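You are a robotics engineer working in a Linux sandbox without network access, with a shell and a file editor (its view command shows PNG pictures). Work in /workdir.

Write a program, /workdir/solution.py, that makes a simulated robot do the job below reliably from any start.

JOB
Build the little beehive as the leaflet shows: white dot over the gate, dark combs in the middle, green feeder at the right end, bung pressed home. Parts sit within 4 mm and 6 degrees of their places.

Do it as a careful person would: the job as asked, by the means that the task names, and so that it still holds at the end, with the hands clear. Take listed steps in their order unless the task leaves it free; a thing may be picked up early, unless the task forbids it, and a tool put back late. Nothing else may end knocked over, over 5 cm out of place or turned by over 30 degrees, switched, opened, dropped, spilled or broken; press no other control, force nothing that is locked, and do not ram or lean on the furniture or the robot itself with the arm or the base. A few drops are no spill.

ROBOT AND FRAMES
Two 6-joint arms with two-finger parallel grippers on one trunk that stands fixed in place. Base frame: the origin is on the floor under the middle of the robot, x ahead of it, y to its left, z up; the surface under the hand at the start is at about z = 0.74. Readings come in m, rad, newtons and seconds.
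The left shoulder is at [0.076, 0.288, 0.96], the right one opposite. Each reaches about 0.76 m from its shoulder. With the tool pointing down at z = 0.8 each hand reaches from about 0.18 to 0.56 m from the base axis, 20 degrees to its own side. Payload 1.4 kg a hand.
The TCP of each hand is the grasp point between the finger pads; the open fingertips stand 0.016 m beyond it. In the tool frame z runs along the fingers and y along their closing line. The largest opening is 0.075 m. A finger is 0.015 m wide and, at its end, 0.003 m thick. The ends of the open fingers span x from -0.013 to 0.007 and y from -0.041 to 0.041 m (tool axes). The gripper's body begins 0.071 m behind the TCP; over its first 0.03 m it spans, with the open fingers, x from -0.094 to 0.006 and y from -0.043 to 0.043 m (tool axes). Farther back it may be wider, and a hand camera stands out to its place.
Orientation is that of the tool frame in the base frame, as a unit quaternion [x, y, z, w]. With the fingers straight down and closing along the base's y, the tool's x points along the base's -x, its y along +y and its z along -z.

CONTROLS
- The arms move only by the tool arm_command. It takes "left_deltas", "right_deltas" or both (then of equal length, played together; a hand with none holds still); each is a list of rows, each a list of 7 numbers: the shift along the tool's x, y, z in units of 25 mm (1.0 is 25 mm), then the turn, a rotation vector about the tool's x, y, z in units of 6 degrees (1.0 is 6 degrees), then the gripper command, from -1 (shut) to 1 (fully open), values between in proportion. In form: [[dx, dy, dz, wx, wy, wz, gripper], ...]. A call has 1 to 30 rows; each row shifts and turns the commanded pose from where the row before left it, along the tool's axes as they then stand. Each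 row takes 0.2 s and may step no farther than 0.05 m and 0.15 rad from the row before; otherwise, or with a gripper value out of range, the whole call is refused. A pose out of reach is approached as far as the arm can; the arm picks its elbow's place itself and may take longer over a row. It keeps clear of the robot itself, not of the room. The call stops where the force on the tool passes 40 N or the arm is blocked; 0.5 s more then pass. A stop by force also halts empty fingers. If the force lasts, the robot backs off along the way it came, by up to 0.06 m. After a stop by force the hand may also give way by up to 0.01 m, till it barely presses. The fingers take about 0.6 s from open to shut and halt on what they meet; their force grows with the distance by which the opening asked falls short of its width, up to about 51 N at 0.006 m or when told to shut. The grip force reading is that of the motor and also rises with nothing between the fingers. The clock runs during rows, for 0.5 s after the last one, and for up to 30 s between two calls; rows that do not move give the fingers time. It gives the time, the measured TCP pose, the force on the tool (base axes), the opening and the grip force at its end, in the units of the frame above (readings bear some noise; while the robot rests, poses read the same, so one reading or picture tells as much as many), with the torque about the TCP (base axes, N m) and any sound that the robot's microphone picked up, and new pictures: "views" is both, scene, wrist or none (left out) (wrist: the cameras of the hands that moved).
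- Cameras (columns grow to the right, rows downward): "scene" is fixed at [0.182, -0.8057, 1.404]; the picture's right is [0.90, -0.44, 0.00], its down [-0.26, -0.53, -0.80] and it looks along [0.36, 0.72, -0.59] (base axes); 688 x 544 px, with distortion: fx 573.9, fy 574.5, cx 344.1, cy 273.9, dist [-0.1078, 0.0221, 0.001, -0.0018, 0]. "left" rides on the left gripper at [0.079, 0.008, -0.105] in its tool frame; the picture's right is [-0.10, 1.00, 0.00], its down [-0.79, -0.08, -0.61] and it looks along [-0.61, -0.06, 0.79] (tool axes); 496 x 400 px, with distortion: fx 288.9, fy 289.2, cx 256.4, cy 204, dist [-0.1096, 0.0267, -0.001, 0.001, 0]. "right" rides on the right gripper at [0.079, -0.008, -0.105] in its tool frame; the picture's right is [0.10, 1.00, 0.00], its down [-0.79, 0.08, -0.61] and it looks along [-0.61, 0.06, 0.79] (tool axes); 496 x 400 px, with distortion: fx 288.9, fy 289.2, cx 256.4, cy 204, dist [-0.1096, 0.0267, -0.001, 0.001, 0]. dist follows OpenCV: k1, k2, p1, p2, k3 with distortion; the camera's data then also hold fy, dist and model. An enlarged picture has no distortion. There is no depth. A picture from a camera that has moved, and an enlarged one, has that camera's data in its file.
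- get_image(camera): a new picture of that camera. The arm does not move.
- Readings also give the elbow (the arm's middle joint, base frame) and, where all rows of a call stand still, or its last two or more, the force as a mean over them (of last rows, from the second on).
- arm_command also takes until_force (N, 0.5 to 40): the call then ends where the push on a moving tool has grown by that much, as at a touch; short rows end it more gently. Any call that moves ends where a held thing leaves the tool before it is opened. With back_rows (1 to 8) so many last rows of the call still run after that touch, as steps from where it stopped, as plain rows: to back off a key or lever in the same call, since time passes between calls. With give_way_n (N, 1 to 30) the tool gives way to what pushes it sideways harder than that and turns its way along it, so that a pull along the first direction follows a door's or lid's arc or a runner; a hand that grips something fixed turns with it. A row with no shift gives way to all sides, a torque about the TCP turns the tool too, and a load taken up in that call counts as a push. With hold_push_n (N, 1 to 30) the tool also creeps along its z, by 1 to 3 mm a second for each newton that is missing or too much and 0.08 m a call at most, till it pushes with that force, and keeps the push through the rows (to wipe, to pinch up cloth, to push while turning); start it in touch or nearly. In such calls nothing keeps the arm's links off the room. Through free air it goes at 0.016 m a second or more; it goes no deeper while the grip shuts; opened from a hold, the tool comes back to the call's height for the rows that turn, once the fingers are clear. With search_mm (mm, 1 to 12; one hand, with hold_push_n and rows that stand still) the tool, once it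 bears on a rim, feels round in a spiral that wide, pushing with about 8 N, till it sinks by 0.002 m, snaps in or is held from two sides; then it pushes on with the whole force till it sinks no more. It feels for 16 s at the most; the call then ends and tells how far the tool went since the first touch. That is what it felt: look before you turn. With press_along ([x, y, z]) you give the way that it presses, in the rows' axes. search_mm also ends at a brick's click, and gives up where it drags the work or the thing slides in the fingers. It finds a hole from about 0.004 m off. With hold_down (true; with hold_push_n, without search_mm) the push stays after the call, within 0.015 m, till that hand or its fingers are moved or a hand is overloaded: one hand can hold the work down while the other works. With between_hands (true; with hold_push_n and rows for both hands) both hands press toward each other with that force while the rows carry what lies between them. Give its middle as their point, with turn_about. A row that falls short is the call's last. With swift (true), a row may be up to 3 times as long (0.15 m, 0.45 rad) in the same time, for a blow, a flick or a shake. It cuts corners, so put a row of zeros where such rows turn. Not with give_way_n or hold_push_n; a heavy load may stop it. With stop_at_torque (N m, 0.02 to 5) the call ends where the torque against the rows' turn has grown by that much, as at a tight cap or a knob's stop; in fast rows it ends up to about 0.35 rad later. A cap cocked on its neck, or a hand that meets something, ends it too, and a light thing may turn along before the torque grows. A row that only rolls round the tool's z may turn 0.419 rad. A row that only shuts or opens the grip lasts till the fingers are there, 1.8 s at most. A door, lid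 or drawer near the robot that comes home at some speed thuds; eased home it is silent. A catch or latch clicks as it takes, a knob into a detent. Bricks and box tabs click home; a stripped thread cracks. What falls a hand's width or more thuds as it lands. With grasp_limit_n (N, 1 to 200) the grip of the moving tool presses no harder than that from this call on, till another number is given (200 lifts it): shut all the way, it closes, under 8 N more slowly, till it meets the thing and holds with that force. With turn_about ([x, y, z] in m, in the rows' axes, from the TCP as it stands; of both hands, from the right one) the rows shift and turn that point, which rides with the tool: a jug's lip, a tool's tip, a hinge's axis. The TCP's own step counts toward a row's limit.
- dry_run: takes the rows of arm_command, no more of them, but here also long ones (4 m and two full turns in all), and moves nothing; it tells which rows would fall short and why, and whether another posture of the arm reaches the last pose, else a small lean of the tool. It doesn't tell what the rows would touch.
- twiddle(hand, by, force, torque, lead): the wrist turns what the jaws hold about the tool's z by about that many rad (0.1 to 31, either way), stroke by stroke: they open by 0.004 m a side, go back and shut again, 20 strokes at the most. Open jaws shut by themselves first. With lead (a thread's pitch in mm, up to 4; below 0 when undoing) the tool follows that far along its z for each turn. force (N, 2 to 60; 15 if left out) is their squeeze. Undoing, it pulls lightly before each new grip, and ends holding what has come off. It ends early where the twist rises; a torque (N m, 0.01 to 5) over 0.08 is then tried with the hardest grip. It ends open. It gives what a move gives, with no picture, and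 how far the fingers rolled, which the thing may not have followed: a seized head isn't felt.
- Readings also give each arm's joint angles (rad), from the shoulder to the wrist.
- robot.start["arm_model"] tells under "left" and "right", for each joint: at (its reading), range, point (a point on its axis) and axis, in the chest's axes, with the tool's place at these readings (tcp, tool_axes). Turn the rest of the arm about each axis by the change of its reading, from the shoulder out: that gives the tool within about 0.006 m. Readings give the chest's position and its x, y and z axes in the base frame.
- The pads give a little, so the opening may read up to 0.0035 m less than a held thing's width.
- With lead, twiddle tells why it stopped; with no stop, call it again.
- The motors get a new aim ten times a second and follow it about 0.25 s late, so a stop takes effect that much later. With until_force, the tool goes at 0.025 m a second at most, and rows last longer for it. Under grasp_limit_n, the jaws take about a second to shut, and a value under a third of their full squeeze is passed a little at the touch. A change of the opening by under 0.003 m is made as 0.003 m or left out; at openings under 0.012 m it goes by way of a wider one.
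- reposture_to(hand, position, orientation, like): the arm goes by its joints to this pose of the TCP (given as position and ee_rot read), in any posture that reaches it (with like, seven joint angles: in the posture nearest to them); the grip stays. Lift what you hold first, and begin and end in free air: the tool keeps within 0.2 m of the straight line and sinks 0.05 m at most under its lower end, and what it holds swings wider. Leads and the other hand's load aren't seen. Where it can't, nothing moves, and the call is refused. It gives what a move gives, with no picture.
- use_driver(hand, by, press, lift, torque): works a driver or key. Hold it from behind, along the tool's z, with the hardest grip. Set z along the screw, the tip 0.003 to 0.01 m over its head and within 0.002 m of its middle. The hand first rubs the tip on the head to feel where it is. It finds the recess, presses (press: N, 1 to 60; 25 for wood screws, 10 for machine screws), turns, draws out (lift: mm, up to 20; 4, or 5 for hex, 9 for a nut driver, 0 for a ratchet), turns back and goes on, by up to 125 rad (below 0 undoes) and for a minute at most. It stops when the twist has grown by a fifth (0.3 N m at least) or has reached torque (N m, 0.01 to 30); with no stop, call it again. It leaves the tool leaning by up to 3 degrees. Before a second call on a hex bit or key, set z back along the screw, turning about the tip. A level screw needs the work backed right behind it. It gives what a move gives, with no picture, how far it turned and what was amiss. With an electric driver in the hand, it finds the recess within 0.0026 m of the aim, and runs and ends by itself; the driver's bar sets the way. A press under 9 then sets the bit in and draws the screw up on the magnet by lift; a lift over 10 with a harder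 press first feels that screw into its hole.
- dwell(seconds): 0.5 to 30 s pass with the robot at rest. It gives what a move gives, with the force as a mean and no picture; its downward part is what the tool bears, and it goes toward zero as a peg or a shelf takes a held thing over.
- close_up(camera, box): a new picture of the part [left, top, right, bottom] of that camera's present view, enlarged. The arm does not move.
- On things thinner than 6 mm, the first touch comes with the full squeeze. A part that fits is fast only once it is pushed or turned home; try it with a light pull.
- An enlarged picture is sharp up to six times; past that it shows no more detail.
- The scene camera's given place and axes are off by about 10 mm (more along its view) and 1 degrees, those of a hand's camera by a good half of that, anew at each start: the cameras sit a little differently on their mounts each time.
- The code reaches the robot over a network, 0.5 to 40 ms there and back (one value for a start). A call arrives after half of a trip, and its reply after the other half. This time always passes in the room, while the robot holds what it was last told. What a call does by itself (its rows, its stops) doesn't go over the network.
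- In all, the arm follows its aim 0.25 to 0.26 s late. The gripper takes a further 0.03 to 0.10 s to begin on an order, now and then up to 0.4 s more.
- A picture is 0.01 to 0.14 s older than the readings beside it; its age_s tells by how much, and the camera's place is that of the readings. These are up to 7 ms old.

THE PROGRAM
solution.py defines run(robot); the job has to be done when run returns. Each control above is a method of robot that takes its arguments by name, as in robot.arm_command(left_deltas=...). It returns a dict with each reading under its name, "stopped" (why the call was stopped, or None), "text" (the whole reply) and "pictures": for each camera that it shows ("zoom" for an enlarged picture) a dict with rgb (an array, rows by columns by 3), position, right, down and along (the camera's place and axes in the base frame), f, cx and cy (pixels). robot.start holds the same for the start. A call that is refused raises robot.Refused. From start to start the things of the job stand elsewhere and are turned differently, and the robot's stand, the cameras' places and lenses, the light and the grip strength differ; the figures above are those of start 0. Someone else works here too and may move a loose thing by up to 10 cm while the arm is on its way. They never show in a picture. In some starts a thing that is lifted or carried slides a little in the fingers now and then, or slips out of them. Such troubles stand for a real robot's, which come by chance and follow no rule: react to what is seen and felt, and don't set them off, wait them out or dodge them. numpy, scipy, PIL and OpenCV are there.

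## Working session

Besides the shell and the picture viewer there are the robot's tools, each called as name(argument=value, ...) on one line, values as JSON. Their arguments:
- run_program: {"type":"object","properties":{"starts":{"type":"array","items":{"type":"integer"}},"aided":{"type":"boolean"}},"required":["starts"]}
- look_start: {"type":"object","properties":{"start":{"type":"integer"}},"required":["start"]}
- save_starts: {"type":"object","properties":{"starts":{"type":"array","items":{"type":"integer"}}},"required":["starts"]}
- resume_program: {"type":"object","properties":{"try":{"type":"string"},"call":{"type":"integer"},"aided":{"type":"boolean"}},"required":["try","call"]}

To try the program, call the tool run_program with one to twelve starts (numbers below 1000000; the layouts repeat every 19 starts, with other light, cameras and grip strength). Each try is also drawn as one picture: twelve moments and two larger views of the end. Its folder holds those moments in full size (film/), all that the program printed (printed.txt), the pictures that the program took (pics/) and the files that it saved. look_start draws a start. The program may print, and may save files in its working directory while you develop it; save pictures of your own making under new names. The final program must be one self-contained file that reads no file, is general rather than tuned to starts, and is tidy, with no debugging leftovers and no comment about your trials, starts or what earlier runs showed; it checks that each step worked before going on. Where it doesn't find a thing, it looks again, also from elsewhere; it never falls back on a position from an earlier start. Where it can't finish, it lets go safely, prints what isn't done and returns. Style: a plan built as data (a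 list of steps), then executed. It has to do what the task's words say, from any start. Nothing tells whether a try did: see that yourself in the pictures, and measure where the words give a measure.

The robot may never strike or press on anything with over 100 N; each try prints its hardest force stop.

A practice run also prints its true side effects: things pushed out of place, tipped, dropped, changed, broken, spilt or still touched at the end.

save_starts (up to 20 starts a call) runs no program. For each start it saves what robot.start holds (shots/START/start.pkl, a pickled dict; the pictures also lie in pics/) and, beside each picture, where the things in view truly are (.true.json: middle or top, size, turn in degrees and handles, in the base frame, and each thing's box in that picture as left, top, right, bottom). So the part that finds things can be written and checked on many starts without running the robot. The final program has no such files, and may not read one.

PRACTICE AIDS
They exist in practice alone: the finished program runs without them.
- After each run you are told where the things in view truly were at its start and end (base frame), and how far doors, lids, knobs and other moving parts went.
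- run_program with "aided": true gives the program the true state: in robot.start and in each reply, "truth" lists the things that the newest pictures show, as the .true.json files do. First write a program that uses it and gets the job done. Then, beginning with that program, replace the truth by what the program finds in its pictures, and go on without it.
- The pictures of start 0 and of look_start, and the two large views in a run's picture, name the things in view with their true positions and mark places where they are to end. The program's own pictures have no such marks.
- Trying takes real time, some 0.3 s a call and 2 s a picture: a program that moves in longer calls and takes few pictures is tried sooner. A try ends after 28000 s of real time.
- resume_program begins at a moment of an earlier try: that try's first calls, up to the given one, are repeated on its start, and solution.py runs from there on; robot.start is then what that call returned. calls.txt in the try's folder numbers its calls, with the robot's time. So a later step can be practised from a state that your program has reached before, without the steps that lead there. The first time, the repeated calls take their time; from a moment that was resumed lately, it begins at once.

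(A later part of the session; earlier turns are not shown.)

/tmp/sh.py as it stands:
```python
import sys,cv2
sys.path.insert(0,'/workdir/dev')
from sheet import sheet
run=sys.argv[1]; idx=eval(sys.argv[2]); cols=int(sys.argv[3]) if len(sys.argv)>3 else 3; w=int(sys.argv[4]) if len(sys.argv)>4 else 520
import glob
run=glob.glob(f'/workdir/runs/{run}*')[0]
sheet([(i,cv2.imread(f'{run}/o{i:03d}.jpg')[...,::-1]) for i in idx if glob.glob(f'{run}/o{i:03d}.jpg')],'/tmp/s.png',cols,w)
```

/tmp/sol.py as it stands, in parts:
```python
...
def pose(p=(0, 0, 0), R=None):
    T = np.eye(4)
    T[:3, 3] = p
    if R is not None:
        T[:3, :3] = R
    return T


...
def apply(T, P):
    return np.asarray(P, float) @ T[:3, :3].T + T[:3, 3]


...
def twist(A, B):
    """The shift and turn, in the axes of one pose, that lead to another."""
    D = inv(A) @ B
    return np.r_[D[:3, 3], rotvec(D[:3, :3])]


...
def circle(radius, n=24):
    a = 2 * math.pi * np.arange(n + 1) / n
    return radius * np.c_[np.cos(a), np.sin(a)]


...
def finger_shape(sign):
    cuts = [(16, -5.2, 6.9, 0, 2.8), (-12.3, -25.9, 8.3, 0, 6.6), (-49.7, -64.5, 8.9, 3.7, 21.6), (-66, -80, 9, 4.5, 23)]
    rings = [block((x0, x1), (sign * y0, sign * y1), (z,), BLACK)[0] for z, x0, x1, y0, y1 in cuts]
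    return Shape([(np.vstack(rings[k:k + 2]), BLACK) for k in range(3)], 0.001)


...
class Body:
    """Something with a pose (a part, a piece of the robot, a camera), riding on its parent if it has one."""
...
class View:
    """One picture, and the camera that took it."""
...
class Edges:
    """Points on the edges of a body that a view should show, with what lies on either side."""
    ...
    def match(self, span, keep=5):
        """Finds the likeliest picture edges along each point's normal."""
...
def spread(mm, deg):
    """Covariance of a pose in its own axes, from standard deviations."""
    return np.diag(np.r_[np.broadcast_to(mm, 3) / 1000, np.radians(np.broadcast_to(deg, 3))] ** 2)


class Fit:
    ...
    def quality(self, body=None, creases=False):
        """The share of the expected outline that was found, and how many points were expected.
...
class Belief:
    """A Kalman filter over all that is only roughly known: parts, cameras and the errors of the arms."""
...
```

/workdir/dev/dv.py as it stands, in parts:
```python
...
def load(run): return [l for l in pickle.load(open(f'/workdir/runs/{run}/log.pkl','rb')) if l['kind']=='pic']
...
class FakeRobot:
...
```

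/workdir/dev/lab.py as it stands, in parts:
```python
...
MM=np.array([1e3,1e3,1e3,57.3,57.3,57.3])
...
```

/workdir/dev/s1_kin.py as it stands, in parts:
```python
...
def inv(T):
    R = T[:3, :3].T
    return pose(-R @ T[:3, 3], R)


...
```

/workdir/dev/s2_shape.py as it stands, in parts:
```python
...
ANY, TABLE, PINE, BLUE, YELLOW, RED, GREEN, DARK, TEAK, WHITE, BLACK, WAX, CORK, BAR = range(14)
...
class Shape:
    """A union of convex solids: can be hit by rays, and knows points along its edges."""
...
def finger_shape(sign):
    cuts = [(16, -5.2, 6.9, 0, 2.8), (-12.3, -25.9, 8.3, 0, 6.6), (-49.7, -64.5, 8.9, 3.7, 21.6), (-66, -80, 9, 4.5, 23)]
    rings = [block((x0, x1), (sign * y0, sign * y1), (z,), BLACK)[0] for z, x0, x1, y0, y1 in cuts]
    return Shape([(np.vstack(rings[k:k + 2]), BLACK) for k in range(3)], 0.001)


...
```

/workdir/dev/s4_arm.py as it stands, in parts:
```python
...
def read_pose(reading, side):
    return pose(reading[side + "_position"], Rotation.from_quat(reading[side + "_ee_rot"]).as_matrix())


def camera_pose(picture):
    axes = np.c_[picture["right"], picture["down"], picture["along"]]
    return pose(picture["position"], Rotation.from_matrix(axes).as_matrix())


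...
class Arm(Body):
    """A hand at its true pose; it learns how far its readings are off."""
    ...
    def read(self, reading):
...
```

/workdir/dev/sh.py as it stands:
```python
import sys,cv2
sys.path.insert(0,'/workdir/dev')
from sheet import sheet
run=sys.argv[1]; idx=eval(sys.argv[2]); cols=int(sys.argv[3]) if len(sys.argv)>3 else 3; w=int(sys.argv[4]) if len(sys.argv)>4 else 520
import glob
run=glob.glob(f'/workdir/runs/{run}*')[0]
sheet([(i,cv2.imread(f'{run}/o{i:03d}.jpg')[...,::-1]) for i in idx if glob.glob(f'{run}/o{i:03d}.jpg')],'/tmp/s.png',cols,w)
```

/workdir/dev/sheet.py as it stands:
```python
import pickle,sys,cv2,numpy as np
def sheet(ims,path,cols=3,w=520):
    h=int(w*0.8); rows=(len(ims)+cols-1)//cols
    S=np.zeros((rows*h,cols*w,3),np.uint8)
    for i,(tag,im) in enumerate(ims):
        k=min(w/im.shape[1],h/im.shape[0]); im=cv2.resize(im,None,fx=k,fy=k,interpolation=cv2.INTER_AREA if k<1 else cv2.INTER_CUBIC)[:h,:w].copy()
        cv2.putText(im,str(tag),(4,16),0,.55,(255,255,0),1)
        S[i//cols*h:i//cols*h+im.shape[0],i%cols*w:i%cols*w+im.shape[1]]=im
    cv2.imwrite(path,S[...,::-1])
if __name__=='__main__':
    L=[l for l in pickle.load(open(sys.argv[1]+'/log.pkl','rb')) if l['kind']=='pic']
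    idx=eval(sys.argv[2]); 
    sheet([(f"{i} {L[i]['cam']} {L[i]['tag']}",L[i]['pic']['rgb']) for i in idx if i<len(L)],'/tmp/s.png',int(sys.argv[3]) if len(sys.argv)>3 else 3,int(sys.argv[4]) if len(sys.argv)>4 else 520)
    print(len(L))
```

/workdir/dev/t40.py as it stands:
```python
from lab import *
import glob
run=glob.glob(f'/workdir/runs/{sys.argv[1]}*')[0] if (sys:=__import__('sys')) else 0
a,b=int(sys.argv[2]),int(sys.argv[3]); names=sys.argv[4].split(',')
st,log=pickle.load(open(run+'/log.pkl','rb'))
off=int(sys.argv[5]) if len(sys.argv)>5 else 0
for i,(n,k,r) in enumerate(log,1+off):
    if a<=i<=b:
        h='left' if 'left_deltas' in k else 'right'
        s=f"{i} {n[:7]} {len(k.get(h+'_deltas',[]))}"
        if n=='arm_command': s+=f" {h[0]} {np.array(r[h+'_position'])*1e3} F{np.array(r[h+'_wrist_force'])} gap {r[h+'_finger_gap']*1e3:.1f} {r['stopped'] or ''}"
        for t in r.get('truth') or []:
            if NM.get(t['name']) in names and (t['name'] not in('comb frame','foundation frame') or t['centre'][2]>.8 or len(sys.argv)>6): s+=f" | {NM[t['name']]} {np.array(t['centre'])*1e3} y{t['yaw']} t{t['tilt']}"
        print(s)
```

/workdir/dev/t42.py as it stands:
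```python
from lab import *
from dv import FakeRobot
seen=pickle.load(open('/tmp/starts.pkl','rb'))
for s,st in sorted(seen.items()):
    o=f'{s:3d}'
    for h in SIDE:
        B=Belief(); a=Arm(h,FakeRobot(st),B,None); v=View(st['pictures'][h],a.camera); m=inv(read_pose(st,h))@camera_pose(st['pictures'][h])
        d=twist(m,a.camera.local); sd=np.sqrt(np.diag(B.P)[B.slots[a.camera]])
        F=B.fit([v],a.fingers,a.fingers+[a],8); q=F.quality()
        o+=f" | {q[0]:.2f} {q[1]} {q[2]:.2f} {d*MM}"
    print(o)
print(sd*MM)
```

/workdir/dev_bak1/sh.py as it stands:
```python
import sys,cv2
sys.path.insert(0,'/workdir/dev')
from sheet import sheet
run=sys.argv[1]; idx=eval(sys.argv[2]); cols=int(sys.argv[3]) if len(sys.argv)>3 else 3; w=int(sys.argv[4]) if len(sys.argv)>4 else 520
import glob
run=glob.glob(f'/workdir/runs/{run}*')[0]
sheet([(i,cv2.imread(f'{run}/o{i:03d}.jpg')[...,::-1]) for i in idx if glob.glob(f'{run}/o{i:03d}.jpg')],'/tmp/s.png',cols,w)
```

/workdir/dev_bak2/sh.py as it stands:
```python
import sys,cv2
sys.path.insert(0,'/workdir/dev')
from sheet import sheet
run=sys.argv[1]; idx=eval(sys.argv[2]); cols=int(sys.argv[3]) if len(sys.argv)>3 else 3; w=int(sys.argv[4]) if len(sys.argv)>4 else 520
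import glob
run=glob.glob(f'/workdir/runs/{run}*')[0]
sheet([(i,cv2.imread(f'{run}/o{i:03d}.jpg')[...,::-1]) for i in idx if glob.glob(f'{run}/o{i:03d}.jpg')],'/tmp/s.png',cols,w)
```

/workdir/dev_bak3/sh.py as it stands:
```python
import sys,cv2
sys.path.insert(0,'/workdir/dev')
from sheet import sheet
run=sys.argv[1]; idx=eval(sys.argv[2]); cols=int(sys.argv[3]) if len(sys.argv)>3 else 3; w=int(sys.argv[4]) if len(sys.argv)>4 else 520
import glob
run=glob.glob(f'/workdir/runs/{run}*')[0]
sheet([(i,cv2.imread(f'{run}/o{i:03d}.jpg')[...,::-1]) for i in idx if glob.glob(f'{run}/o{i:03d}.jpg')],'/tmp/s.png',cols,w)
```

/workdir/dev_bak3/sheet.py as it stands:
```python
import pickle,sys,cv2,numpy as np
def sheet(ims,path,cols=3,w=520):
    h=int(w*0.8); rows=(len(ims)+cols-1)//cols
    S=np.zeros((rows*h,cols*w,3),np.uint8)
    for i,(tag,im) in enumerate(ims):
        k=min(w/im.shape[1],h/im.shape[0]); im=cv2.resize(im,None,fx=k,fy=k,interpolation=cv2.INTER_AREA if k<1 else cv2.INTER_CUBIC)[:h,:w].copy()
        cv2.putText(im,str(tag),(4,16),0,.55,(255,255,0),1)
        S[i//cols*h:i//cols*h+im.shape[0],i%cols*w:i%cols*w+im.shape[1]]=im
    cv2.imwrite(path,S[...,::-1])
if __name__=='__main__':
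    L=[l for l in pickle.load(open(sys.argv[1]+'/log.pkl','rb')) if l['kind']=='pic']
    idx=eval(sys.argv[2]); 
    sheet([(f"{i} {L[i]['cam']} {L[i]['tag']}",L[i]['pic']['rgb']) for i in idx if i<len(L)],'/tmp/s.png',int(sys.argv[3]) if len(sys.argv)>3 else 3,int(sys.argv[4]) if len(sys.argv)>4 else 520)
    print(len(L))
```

```bash
cd /workdir/dev; cat > t45.py <<'EOF'
# bundle adjustment of the finger model over pictures with many openings
from lab import *
import glob
from scipy.optimize import least_squares
seen=pickle.load(open('/tmp/starts.pkl','rb')); data=[]
from dv import FakeRobot
for run in sorted(glob.glob('/workdir/runs/020*')+glob.glob('/workdir/runs/016*')):
    s=int(run.split('start')[1]); snaps=pickle.load(open(run+'/snaps.pkl','rb'))
    for h in SIDE:
        a=Arm(h,FakeRobot(seen[s]),Belief(),None); got={}
        for n,T,name,f,c,dist,bs in snaps:
            if name!=h+' camera': continue
            k=[i for i,(x,_) in enumerate(bs) if x==h][0]; g=np.linalg.norm(bs[k+1][1][:3,3]-bs[k+2][1][:3,3])
            held=any(np.linalg.norm(apply(inv(bs[k][1]),B[:3,3]))<.03 for x,B in bs if x in('bung','gate','crown board')) or g<.026
            if not held: got.setdefault(round(g*200),[]).append((n,g,f,c,dist))
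        pics=[v[i] for v in got.values() for i in sorted({0,len(v)-1})]
        data.append((s,h,a.camera.local,[(cv2.imread(f'{run}/r{n:03d}.jpg')[...,::-1].copy(),g,f,c,dist) for n,g,f,c,dist in pics]))
        print(s,h,[round(p[1]*1e3) for p in pics])
pickle.dump(data,open('/tmp/fing.pkl','wb'))
EOF
export OMP_NUM_THREADS=1; python3 t45.py; cat > t46.py <<'EOF'
from lab import *
from sheet import sheet
data=pickle.load(open('/tmp/fing.pkl','rb')); out=[]
FS=[finger_shape(-1),finger_shape(1)]
for s,h,m,pics in data[2:4]:
  for im,g,f,c,dist in pics[:1]:
    v=View({'rgb':im,'f':f[0],'fy':f[1],'cx':c[0],'cy':c[1],'dist':dist},Body('c',None,m))
    fing=[Body('f',FS[k],pose((0,(2*k-1)*g/2,0))) for k in (0,1)]
    E=[Edges(v,b,fing,3.0,1500) for b in fing]
    z=3; o=cv2.resize(im,None,fx=z,fy=z,interpolation=cv2.INTER_CUBIC); o=np.clip(255*(o/255)**.55,0,255).astype(np.uint8)
    for e in E:
        for u in e.uv: cv2.circle(o,tuple(np.rint((u+.5)*z-.5).astype(int)),1,(0,255,0),-1)
    out.append((s,o[400:]))
sheet(out,'/tmp/s.png',1,1400)
EOF
python3 t46.py
```

```text
39 left [75, 75, 40, 58]
39 right [75, 75, 42, 41, 32, 30, 27, 27, 64, 35, 35, 44, 45]
42 left [75, 75, 34, 35, 31, 31, 40, 59, 64, 43]
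42 right [75, 75, 31, 31, 27, 27, 58]
44 left [75, 75, 42, 40, 32, 30, 58, 59, 64, 36, 36, 44, 46]
44 right [75, 75, 31, 31, 27, 27]
46 left [75, 75, 42, 41, 43]
46 right [75, 75, 32, 31]
51 left [75, 75, 42, 40, 58]
51 right [75, 75, 42, 40, 32, 31, 27, 27]
55 left [75, 75, 34, 31, 30, 40, 40, 59, 46]
55 right [75, 75, 34, 36, 31, 31, 42, 40, 27, 64, 44, 44]
```

View /tmp/s.png

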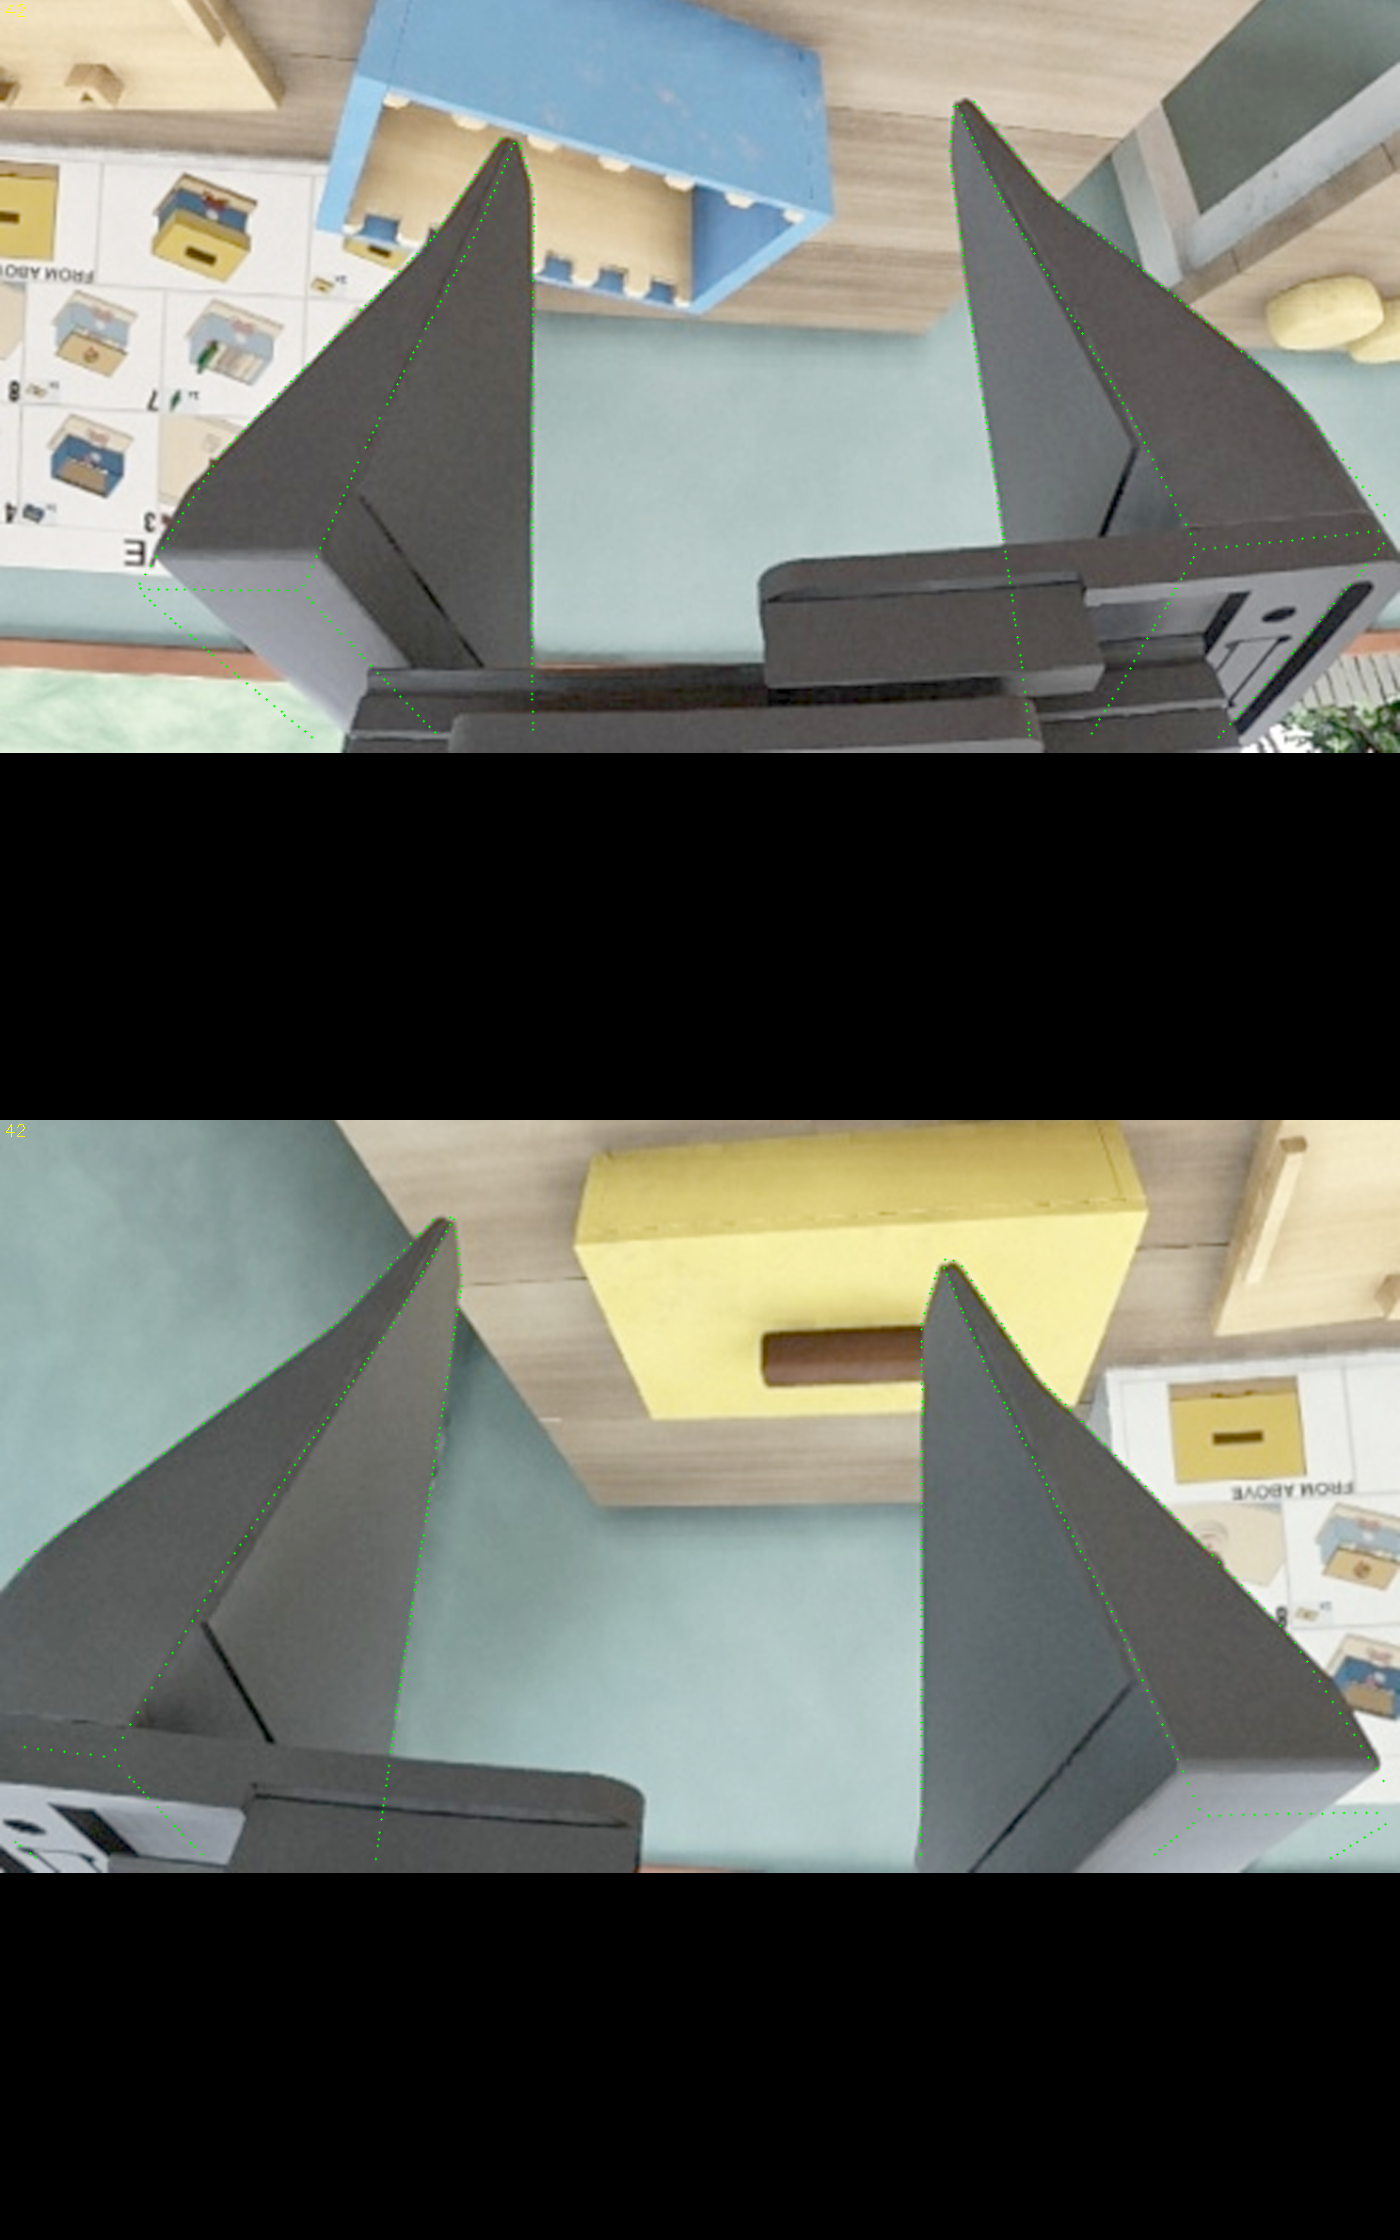

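```bash
cd /workdir/dev; python3 - <<'EOF'
s=open('s2_shape.py').read()
s=s.replace('''    return Shape([(np.vstack(rings[k:k + 2]), BLACK) for k in range(3)], 0.001)
''','''    shape = Shape([(np.vstack(rings[k:k + 2]), BLACK) for k in range(3)], 0.001)
    shape.to_end[shape.points[:, 2] < -0.056] = 0.0  # the roots of the two fingers differ, so their edges are not sought
    return shape
''')
open('s2_shape.py','w').write(s)
EOF
cat > t47.py <<'EOF'
from lab import *
from dv import FakeRobot
seen=pickle.load(open('/tmp/starts.pkl','rb')); data=pickle.load(open('/tmp/fing.pkl','rb'))
for s,h,m,pics in data:
    a=Arm(h,FakeRobot(seen[s]),Belief(),None); given=inv(read_pose(seen[s],h))@camera_pose(seen[s]['pictures'][h]); m=a.camera.local
    o=f'{s} {h} {twist(given,m)*MM} :'
    for im,g,f,c,dist in sorted(pics,key=lambda p:-p[1])[:9]:
        cam=Body('c',None,m); v=View({'rgb':im,'f':f[0],'fy':f[1],'cx':c[0],'cy':c[1],'dist':dist},cam)
        fing=[Body('f',a.fingers[k].shape,pose((0,(2*k-1)*g/2,0))) for k in (0,1)]
        F=Fit([v],fing,fing,[cam],spread((3,3,5),.1)).run(12)
        o+=f' {g*1e3:.0f}:{twist(m,cam.local)[2]*1e3:.1f}({F.quality()[0]:.1f})'
    print(o)
EOF
export OMP_NUM_THREADS=1; python3 t47.py | sed 's/  */ /g'; python3 t42.py | sed 's/  */ /g' | awk '{print $1,$3,$6,$7,$8,$9,"|",$(NF-8),$(NF-7),$(NF-6),$(NF-5),$(NF-4),$(NF-3)}'
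```

```text
39 left [ 2.2 5.1 -1.2 -0.2 -0.2 -0.1] : 75:0.0(0.9) 75:-0.1(0.6) 58:-0.2(0.7) 40:0.7(0.9)
39 right [ -3.1 0.2 -11. -0.2 0. 0.3] : 75:-0.1(0.9) 75:-0.5(0.9) 64:-0.7(0.8) 45:0.7(0.5) 44:-1.2(0.6) 42:0.7(0.6) 41:0.8(0.6) 35:0.8(0.5) 35:1.5(0.8)
42 left [-0.1 -2.6 2. -0. -0. 0.1] : 75:-0.5(0.6) 75:0.1(0.8) 64:-0.4(0.8) 59:-0.3(0.6) 43:0.0(0.5) 40:0.8(0.7) 35:0.5(0.5) 34:1.2(0.5) 31:-0.2(0.5)
42 right [ 4.5 -4.3 15.7 0.2 -0.1 -0.1] : 75:0.1(0.7) 75:-0.3(0.8) 58:0.2(0.7) 31:0.2(0.8) 31:-0.1(0.8) 27:1.5(0.9) 27:1.2(0.9)
44 left [ 2.1 -2.8 -0.3 -0.2 -0.1 0.1] : 75:-0.3(0.5) 75:0.0(0.9) 64:0.2(1.0) 59:-0.4(0.5) 58:-0.1(0.5) 46:1.0(0.9) 44:1.3(0.5) 42:0.7(0.3) 40:1.1(0.8)
44 right [ 4.7 -5.3 1.2 -0.3 0.2 0.3] : 75:-0.2(0.6) 75:-0.2(0.8) 31:1.6(0.8) 31:1.9(0.8) 27:2.0(0.8) 27:2.1(0.8)
46 left [-3.6 -2. 0.2 -0.1 0.2 0.6] : 75:-0.2(0.8) 75:-0.1(0.9) 43:0.4(0.5) 42:0.8(0.7) 41:1.0(0.8)
46 right [ 6.6 -1.4 -7.9 -0.3 0.1 0.3] : 75:0.4(0.8) 75:0.3(0.6) 32:1.6(0.3) 31:2.3(0.5)
51 left [ 0.9 -3.2 -13.3 0. -0. 0.2] : 75:-0.3(0.6) 75:0.0(0.9) 58:-0.1(0.7) 42:0.9(0.5) 40:1.5(0.7)
51 right [-1.5 -2.4 -0.2 0.2 -0.2 -0.2] : 75:-0.1(0.8) 75:0.0(0.9) 42:1.0(0.6) 40:1.2(0.7) 32:2.7(0.6) 31:1.5(0.7) 27:1.7(0.8) 27:1.7(0.9)
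55 left [-5.2 -1. -0.1 -0.1 -0.2 -0.3] : 75:-0.1(0.9) 75:0.2(0.6) 59:0.3(0.7) 46:0.6(0.7) 40:0.8(0.9) 40:1.0(0.9) 34:1.6(0.6) 31:2.0(0.6) 30:1.2(0.8)
55 right [ 2.3 2.5 4. -0. 0.1 0.2] : 75:0.0(0.8) 75:-0.0(0.6) 64:0.2(0.7) 44:0.9(0.7) 44:0.9(0.7) 42:0.9(0.7) 40:1.5(0.7) 36:0.8(0.8) 34:1.5(0.6)
0 0.97 [ 0.6 3.3 3.3 | 0.93 125 0.90 [-0.1 -8.2 8.8
1 0.98 [-3.8 -0.3 0.1 0.1 | 109 0.87 [ 0.5 0.3 3.9
2 0.89 [-2. 4.3 7.2 -0.1 | 116 0.85 [ 2.2 -5.4 4.5
3 0.87 [-0.3 -3.5 -0.8 0.2 | 101 0.71 [ 3.8 -1.4 -4.
4 0.99 [-0.7 3.7 -7.3 -0.2 | 0.89 109 0.79 [-5.9 1.6 5.3
5 0.97 [ 1.6 5.8 2.5 | 98 0.87 [ 4.8 -4.2 -4.7
6 0.89 [-4.2 -6.1 5.8 -0.3 | 0.91 108 0.86 [-2.5 4. 7.3
7 0.84 [-0.1 -2.9 -3. 0. | 102 0.72 [ 1. -3.2 1.7
8 0.98 [ 0.4 -6.6 -4.2 | 113 0.93 [ 1. -0.3 4.9
9 0.82 [ 2.3 5.4 -5. | 106 0.85 [ 0.8 -4.9 -2.6
10 0.97 [-4.5 -2. 1.2 0.1 | 101 0.94 [ 2.3 -7.2 -3.6
11 0.95 [-1.3 -8. -2.5 -0. | 116 0.67 [ 0.2 -5.5 6.9
12 0.96 [-2. 0.3 8.2 0. | 103 0.81 [ 1.7 4.5 2.5
13 0.94 [-0.1 -1.6 6. 0.2 | 125 0.84 [ 3.1 -5.2 10.5
14 0.98 [-1. -3.7 6.9 -0.2 | 0.86 120 0.79 [-1.3 -5.8 7.5
15 0.99 [-0.6 10. -7.1 -0.2 | 116 0.92 [ 2.1 -3.6 5.1
16 0.86 [ 2.8 -10.8 -13.5 | 0.86 126 0.80 [-1.7 1.5 13.7
17 0.98 [ 2.5 -5.6 0. | 0.93 109 0.90 [-4.2 -1.8 -0.1
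18 0.98 [-1.5 -3.2 -1.2 -0.1 | 120 0.91 [ 4.1 -2.9 5.9
39 0.97 [ 2.2 5.1 -1.2 | 90 0.72 [ -3.1 0.2 -11.
42 0.98 [-0.1 -2.6 2. -0. | 132 0.85 [ 4.5 -4.3 15.7
44 0.97 [ 2.1 -2.8 -0.3 | 109 0.79 [ 4.7 -5.3 1.2
46 0.97 [-3.6 -2. 0.2 -0.1 | 96 0.62 [ 6.6 -1.4 -7.9
51 0.96 [ 0.9 -3.2 -13.3 | 0.93 104 0.89 [-1.5 -2.4 -0.2
55 0.99 [-5.2 -1. -0.1 -0.1 | 108 0.82 [ 2.3 2.5 4.awk: cmd. line:1: (FILENAME=- FNR=26) fatal: attempt to access field -2
```

```bash
cd /workdir/dev; awk '{n=substr($1,2)+0; if(n>=474 && n<=491) print}' ../runs/020_start51/log.txt | cut -c1-200 | sed 's/  */ /g'; python3 t40.py 020_start51 474 480 foundation,box | cut -c1-220
```

```text
[474 804s 895] down [-1.6 -0.7 -0.5 -0.1 0.3 -0. ] | err [ 0.7 1.9 -0.7] t1
[475 805s 897] pressed [ 0.9 1.7 -2.5 0.1 0.3 0.4] | err [-1.8 -0.4 -2.7] t1
[480 809s 903] o153 com:0.2/69/0.2 fou:0.4/63/0.3 BAD comb
[480 809s 903] o155 fou:0.3/61/0.3 BAD foundation
[480 809s 904] o157 
[480 809s 904] o159 fou:0.3/61/0.3 BAD foundation
[480 809s 905] o161 
[480 809s 905] MISHAP the foundation is not where it was
[484 829s 920] o163 com:0.1/24/0.2 BAD comb
[484 829s 920] o164 
[484 829s 921] candidate foundation (581,-22,769,82) 0.08 0.37
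[485 829s 923] best of foundation [6.6] [ 2.6 0.1 -3.1 0.5 -0.3 0. ]
[485 829s 923] tried foundation (582,-19,766,82) 0.10 0.66
[485 829s 923] candidate foundation (581,-22,769,82) 0.08 0.35
[486 829s 924] best of foundation [6.6] [ 2.9 0.2 -2.8 0.3 -0.2 0.1]
[486 829s 924] tried foundation (582,-19,766,82) 0.11 0.66
[486 829s 924] candidate foundation (432,140,740,160) 0.30 1.00
[487 829s 925] best of foundation [2.3] [ 2.6 0.6 -0. 0.4 -0.1 -10.3]
[487 829s 925] tried foundation (429,141,740,150) 0.11 0.23
[487 829s 925] candidate foundation (446,159,740,160) 0.28 1.00
[488 829s 925] best of foundation [2.8] [ 6.1 -3.5 1.6 0.4 -1.1 -11.6]
[488 829s 925] tried foundation (441,164,742,148) 0.11 0.28
[488 829s 925] candidate foundation (615,12,740,96) 0.26 0.28
[491 843s 935] o165 com:0.3/31/0.4 flo:0.5/77/0.4 BAD comb
[491 843s 935] o166 flo:0.5/78/0.4 
[491 843s 936] candidate foundation (581,-22,769,82) 0.01 0.19
[491 843s 936] best of foundation [8.2] [ 2.6 -1.2 -2. 0.9 -0.2 0.6]
[491 843s 936] tried foundation (583,-19,767,83) 0.07 0.82
[491 843s 936] o167 
[491 843s 936] ROUTE foundation (584,-19,767,83) r45[ 0 14]>(581,-22,769,82) 1.3
474 arm_com 4 r [569.2 -12.6 875.8] F[2.  2.7 2.3] gap 17.0  | box [567. -70. 813.] y-98.0 t0 | foundation [573. -20. 818.] y-98.0 t1 | foundation [578.  14. 817.] y-98.0 t0
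475 arm_com 4 r [567.5  -9.9 873.8] F[-0.7  0.   5.2] gap 17.0  | box [567. -70. 813.] y-98.0 t0 | foundation [573. -20. 818.] y-98.0 t1 | foundation [578.  14. 817.] y-98.0 t0
476 arm_com 4 r [568.3 -10.9 876.3] F[0.1 0.3 0.6] gap 17.0  | box [567. -70. 813.] y-98.0 t0 | foundation [573. -20. 818.] y-98.0 t1 | foundation [578.  14. 817.] y-98.0 t0
477 arm_com 3 r [568.1 -10.5 876.3] F[2.6 1.1 0. ] gap 25.0  | box [567. -70. 813.] y-98.0 t0 | foundation [573. -19. 817.] y-98.0 t0 | foundation [578.  14. 817.] y-98.0 t0
478 arm_com 6 r [568.4 -12.1 919.9] F[-0.7 -0.1 -3.3] gap 25.0  | box [567. -70. 813.] y-98.0 t0 | foundation [573. -19. 817.] y-98.0 t0 | foundation [578.  14. 817.] y-98.0 t0
479 get_ima 0 | box [567. -70. 813.] y-98.0 t0 | foundation [573. -19. 817.] y-98.0 t0 | foundation [578.  14. 817.] y-98.0 t0
480 close_u 0 | box [567. -70. 813.] y-98.0 t0 | foundation [573. -19. 817.] y-98.0 t0 | foundation [578.  14. 817.] y-98.0 t0
```

```bash
cd /workdir/dev; python3 sh.py 020_start51 "[153,154,165,258]" 2 760
```

```text
(no output)
```

View /tmp/s.png

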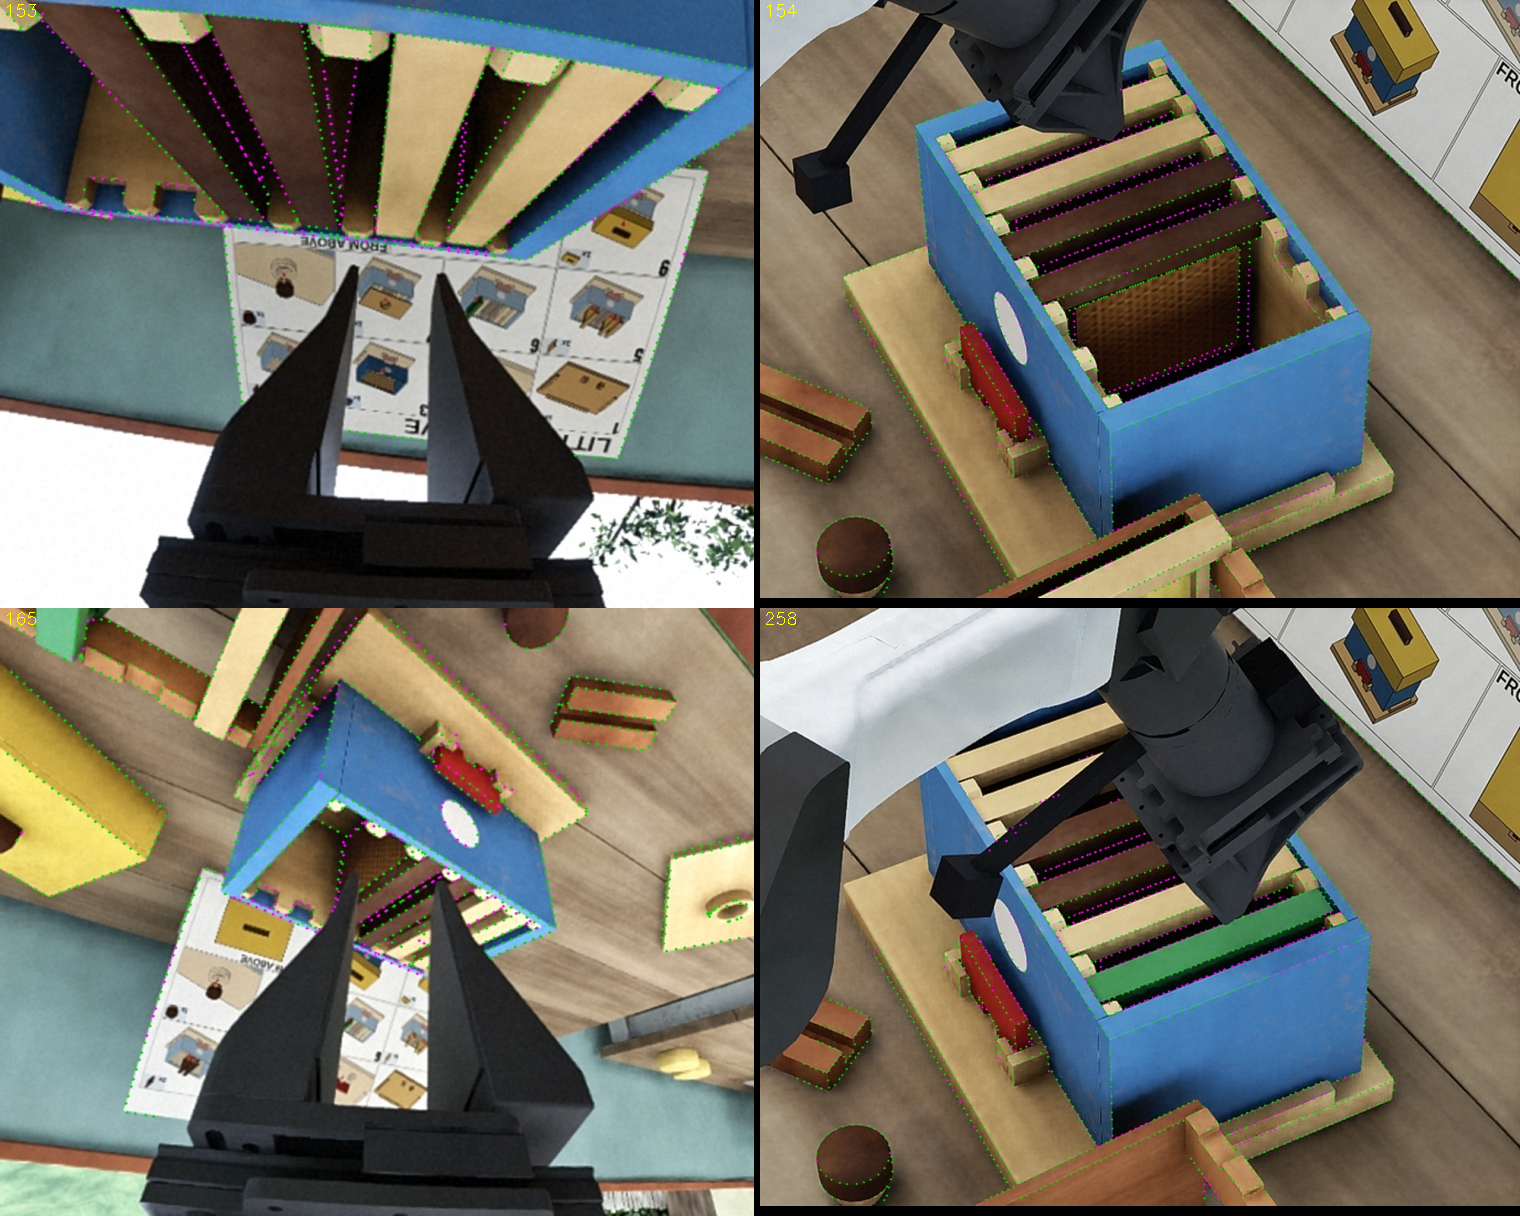

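```bash
cd /workdir/dev; cat > st.py <<'EOF'
# per part: calls, aims, dips, mishaps
import sys,glob,re
for d in sorted(sum([glob.glob('/workdir/runs/'+a+'*') for a in sys.argv[1:]],[])):
    rows=[]; o=''
    for l in open(d+'/log.txt',errors='ignore'):
        m=re.match(r'\[(\d+) (\d+)s \d+\] (\S+) ?(.*)',l)
        if not m:
            if 'Error' in l: o+=' '+l.strip()
            continue
        n,t,tag,rest=m.groups()
        if tag=='ROUTE': rows.append([rest[:4],int(n),0,0,'',re.sub(r'\[[^]]*\]|\([^)]*\)| [\d.]+$','',rest.split(') ',1)[1]).strip()])
        elif rows and tag=='aimed': rows[-1][2]+=1
        elif rows and tag=='dipped': rows[-1][3]+=1
        elif rows and tag=='MISHAP': rows[-1][4]+=' !'+rest[:60]
        elif tag=='END': o+=f' END {n} calls {t}s '+rest
    print(d.split('/')[-1],o); print('   ','; '.join(f'{r[1]} {r[0]} {r[5]} a{r[2]}d{r[3]}{r[4]}' for r in rows))
EOF
python3 st.py 016 019 020_start44 020_start55
```

```text
016_start39  END 491 calls 876s []
    31 floo r35> a0d0; 55 gate r45> a3d1; 102 box  l12> a1d1; 132 comb r25> a2d2; 163 comb r35> a2d3; 195 foun r25> a2d2; 224 foun r25> a2d3; 254 foun r35> a2d2; 285 feed r45> a3d3; 318 crow l25> a0d0 !the crown board is not where it was; 328 crow l25> a0d0 !stopped in row 5 (left hand): the held thing left the tool; ; 340 crow l25> a2d2; 366 bung r45> a2d1; 428 roof r45> a4d2
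016_start42  END 688 calls 1237s ['bung', 'roof']
    26 floo l35s> a0d0; 43 gate l54> a2d2; 78 box  l62> a2d1; 109 comb r45> a2d2; 145 comb r45> a2d2; 179 comb r45> a2d3; 212 comb r45> a2d2; 244 comb r45> a2d3; 281 foun r45> a3d3; 326 foun r45> a2d2; 359 foun r45> a2d2; 392 feed r45> a2d2; 431 crow l45> a0d0 !stopped in row 5 (left hand): the held thing left the tool; ; 447 crow l45> a1d1; 476 bung l45> a1d1 !stopped in row 6 (left hand): the arm was blocked (hand on s !stopped in row 6 (right hand): the arm was blocked (hand on  !stopped in row 5 (left hand): the arm was blocked (hand on s !stopped in row 6 (right hand): the arm was blocked (hand on  !stopped in row 6 (left hand): the arm was blocked (hand on s !stopped in row 6 (left hand): the arm was blocked (hand on s !stopped in row 6 (right hand): the arm was blocked (hand on  !stopped in row 6 (right hand): the arm was blocked (hand on  !stopped in row 6 (left hand): the arm was blocked (hand on s; 624 crow r45> a2d1 !stopped in row 8 (right hand): the arm was blocked (hand on  !stopped in row 7 (left hand): the arm was blocked (hand on s
019_start42  END 679 calls 1098s []
    512 roof r62~40=l45> a0d0 !the fingers did not get to the roof; 529 roof r62~-50=l45> a0d0 !the fingers did not get to the roof; 542 roof r54~50=l54> a5d6; 637 roof l54> a3d2
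020_start44  END 573 calls 1021s []
    27 floo l25> a0d0; 48 gate l35> a1d1; 79 box  l45> a1d1; 109 comb r54> a3d5; 153 comb r54> a3d5; 195 foun r62> a2d2; 231 foun r54> a2d3; 265 foun r45> a2d2; 297 feed r45> a2d2; 329 crow l45> a0d0 !the crown board is not where it was; 341 crow l45> a1d1; 366 crow l45> a1d1; 393 bung l45> a2d1; 435 roof r45~15=l70> a2d2; 495 roof l70> a2d2; 527 roof l70> a2d2
020_start55  END 615 calls 1084s []
    25 floo r35s>r35s> a0d0; 40 floo l35s>r45> a0d0; 60 floo r54> a0d0; 83 gate l45> a1d1; 113 box  l45> a0d0 !stopped in row 10 (left hand): the held thing left the tool;; 130 box  l62> a0d0 !stopped in row 7 (left hand): the held thing left the tool; ; 143 box  l35> a1d2; 170 comb r45> a3d3; 218 comb r45> a5d4; 277 foun r54> a6d5; 350 foun r54> a4d2; 393 foun r45> a2d3; 427 feed r45> a2d3; 464 crow l54> a1d1; 491 bung r45> a2d2; 537 roof r70~-28=l70> a0d0 !the fingers did not get to the roof; 549 roof r54~-40=l70> a3d2
```

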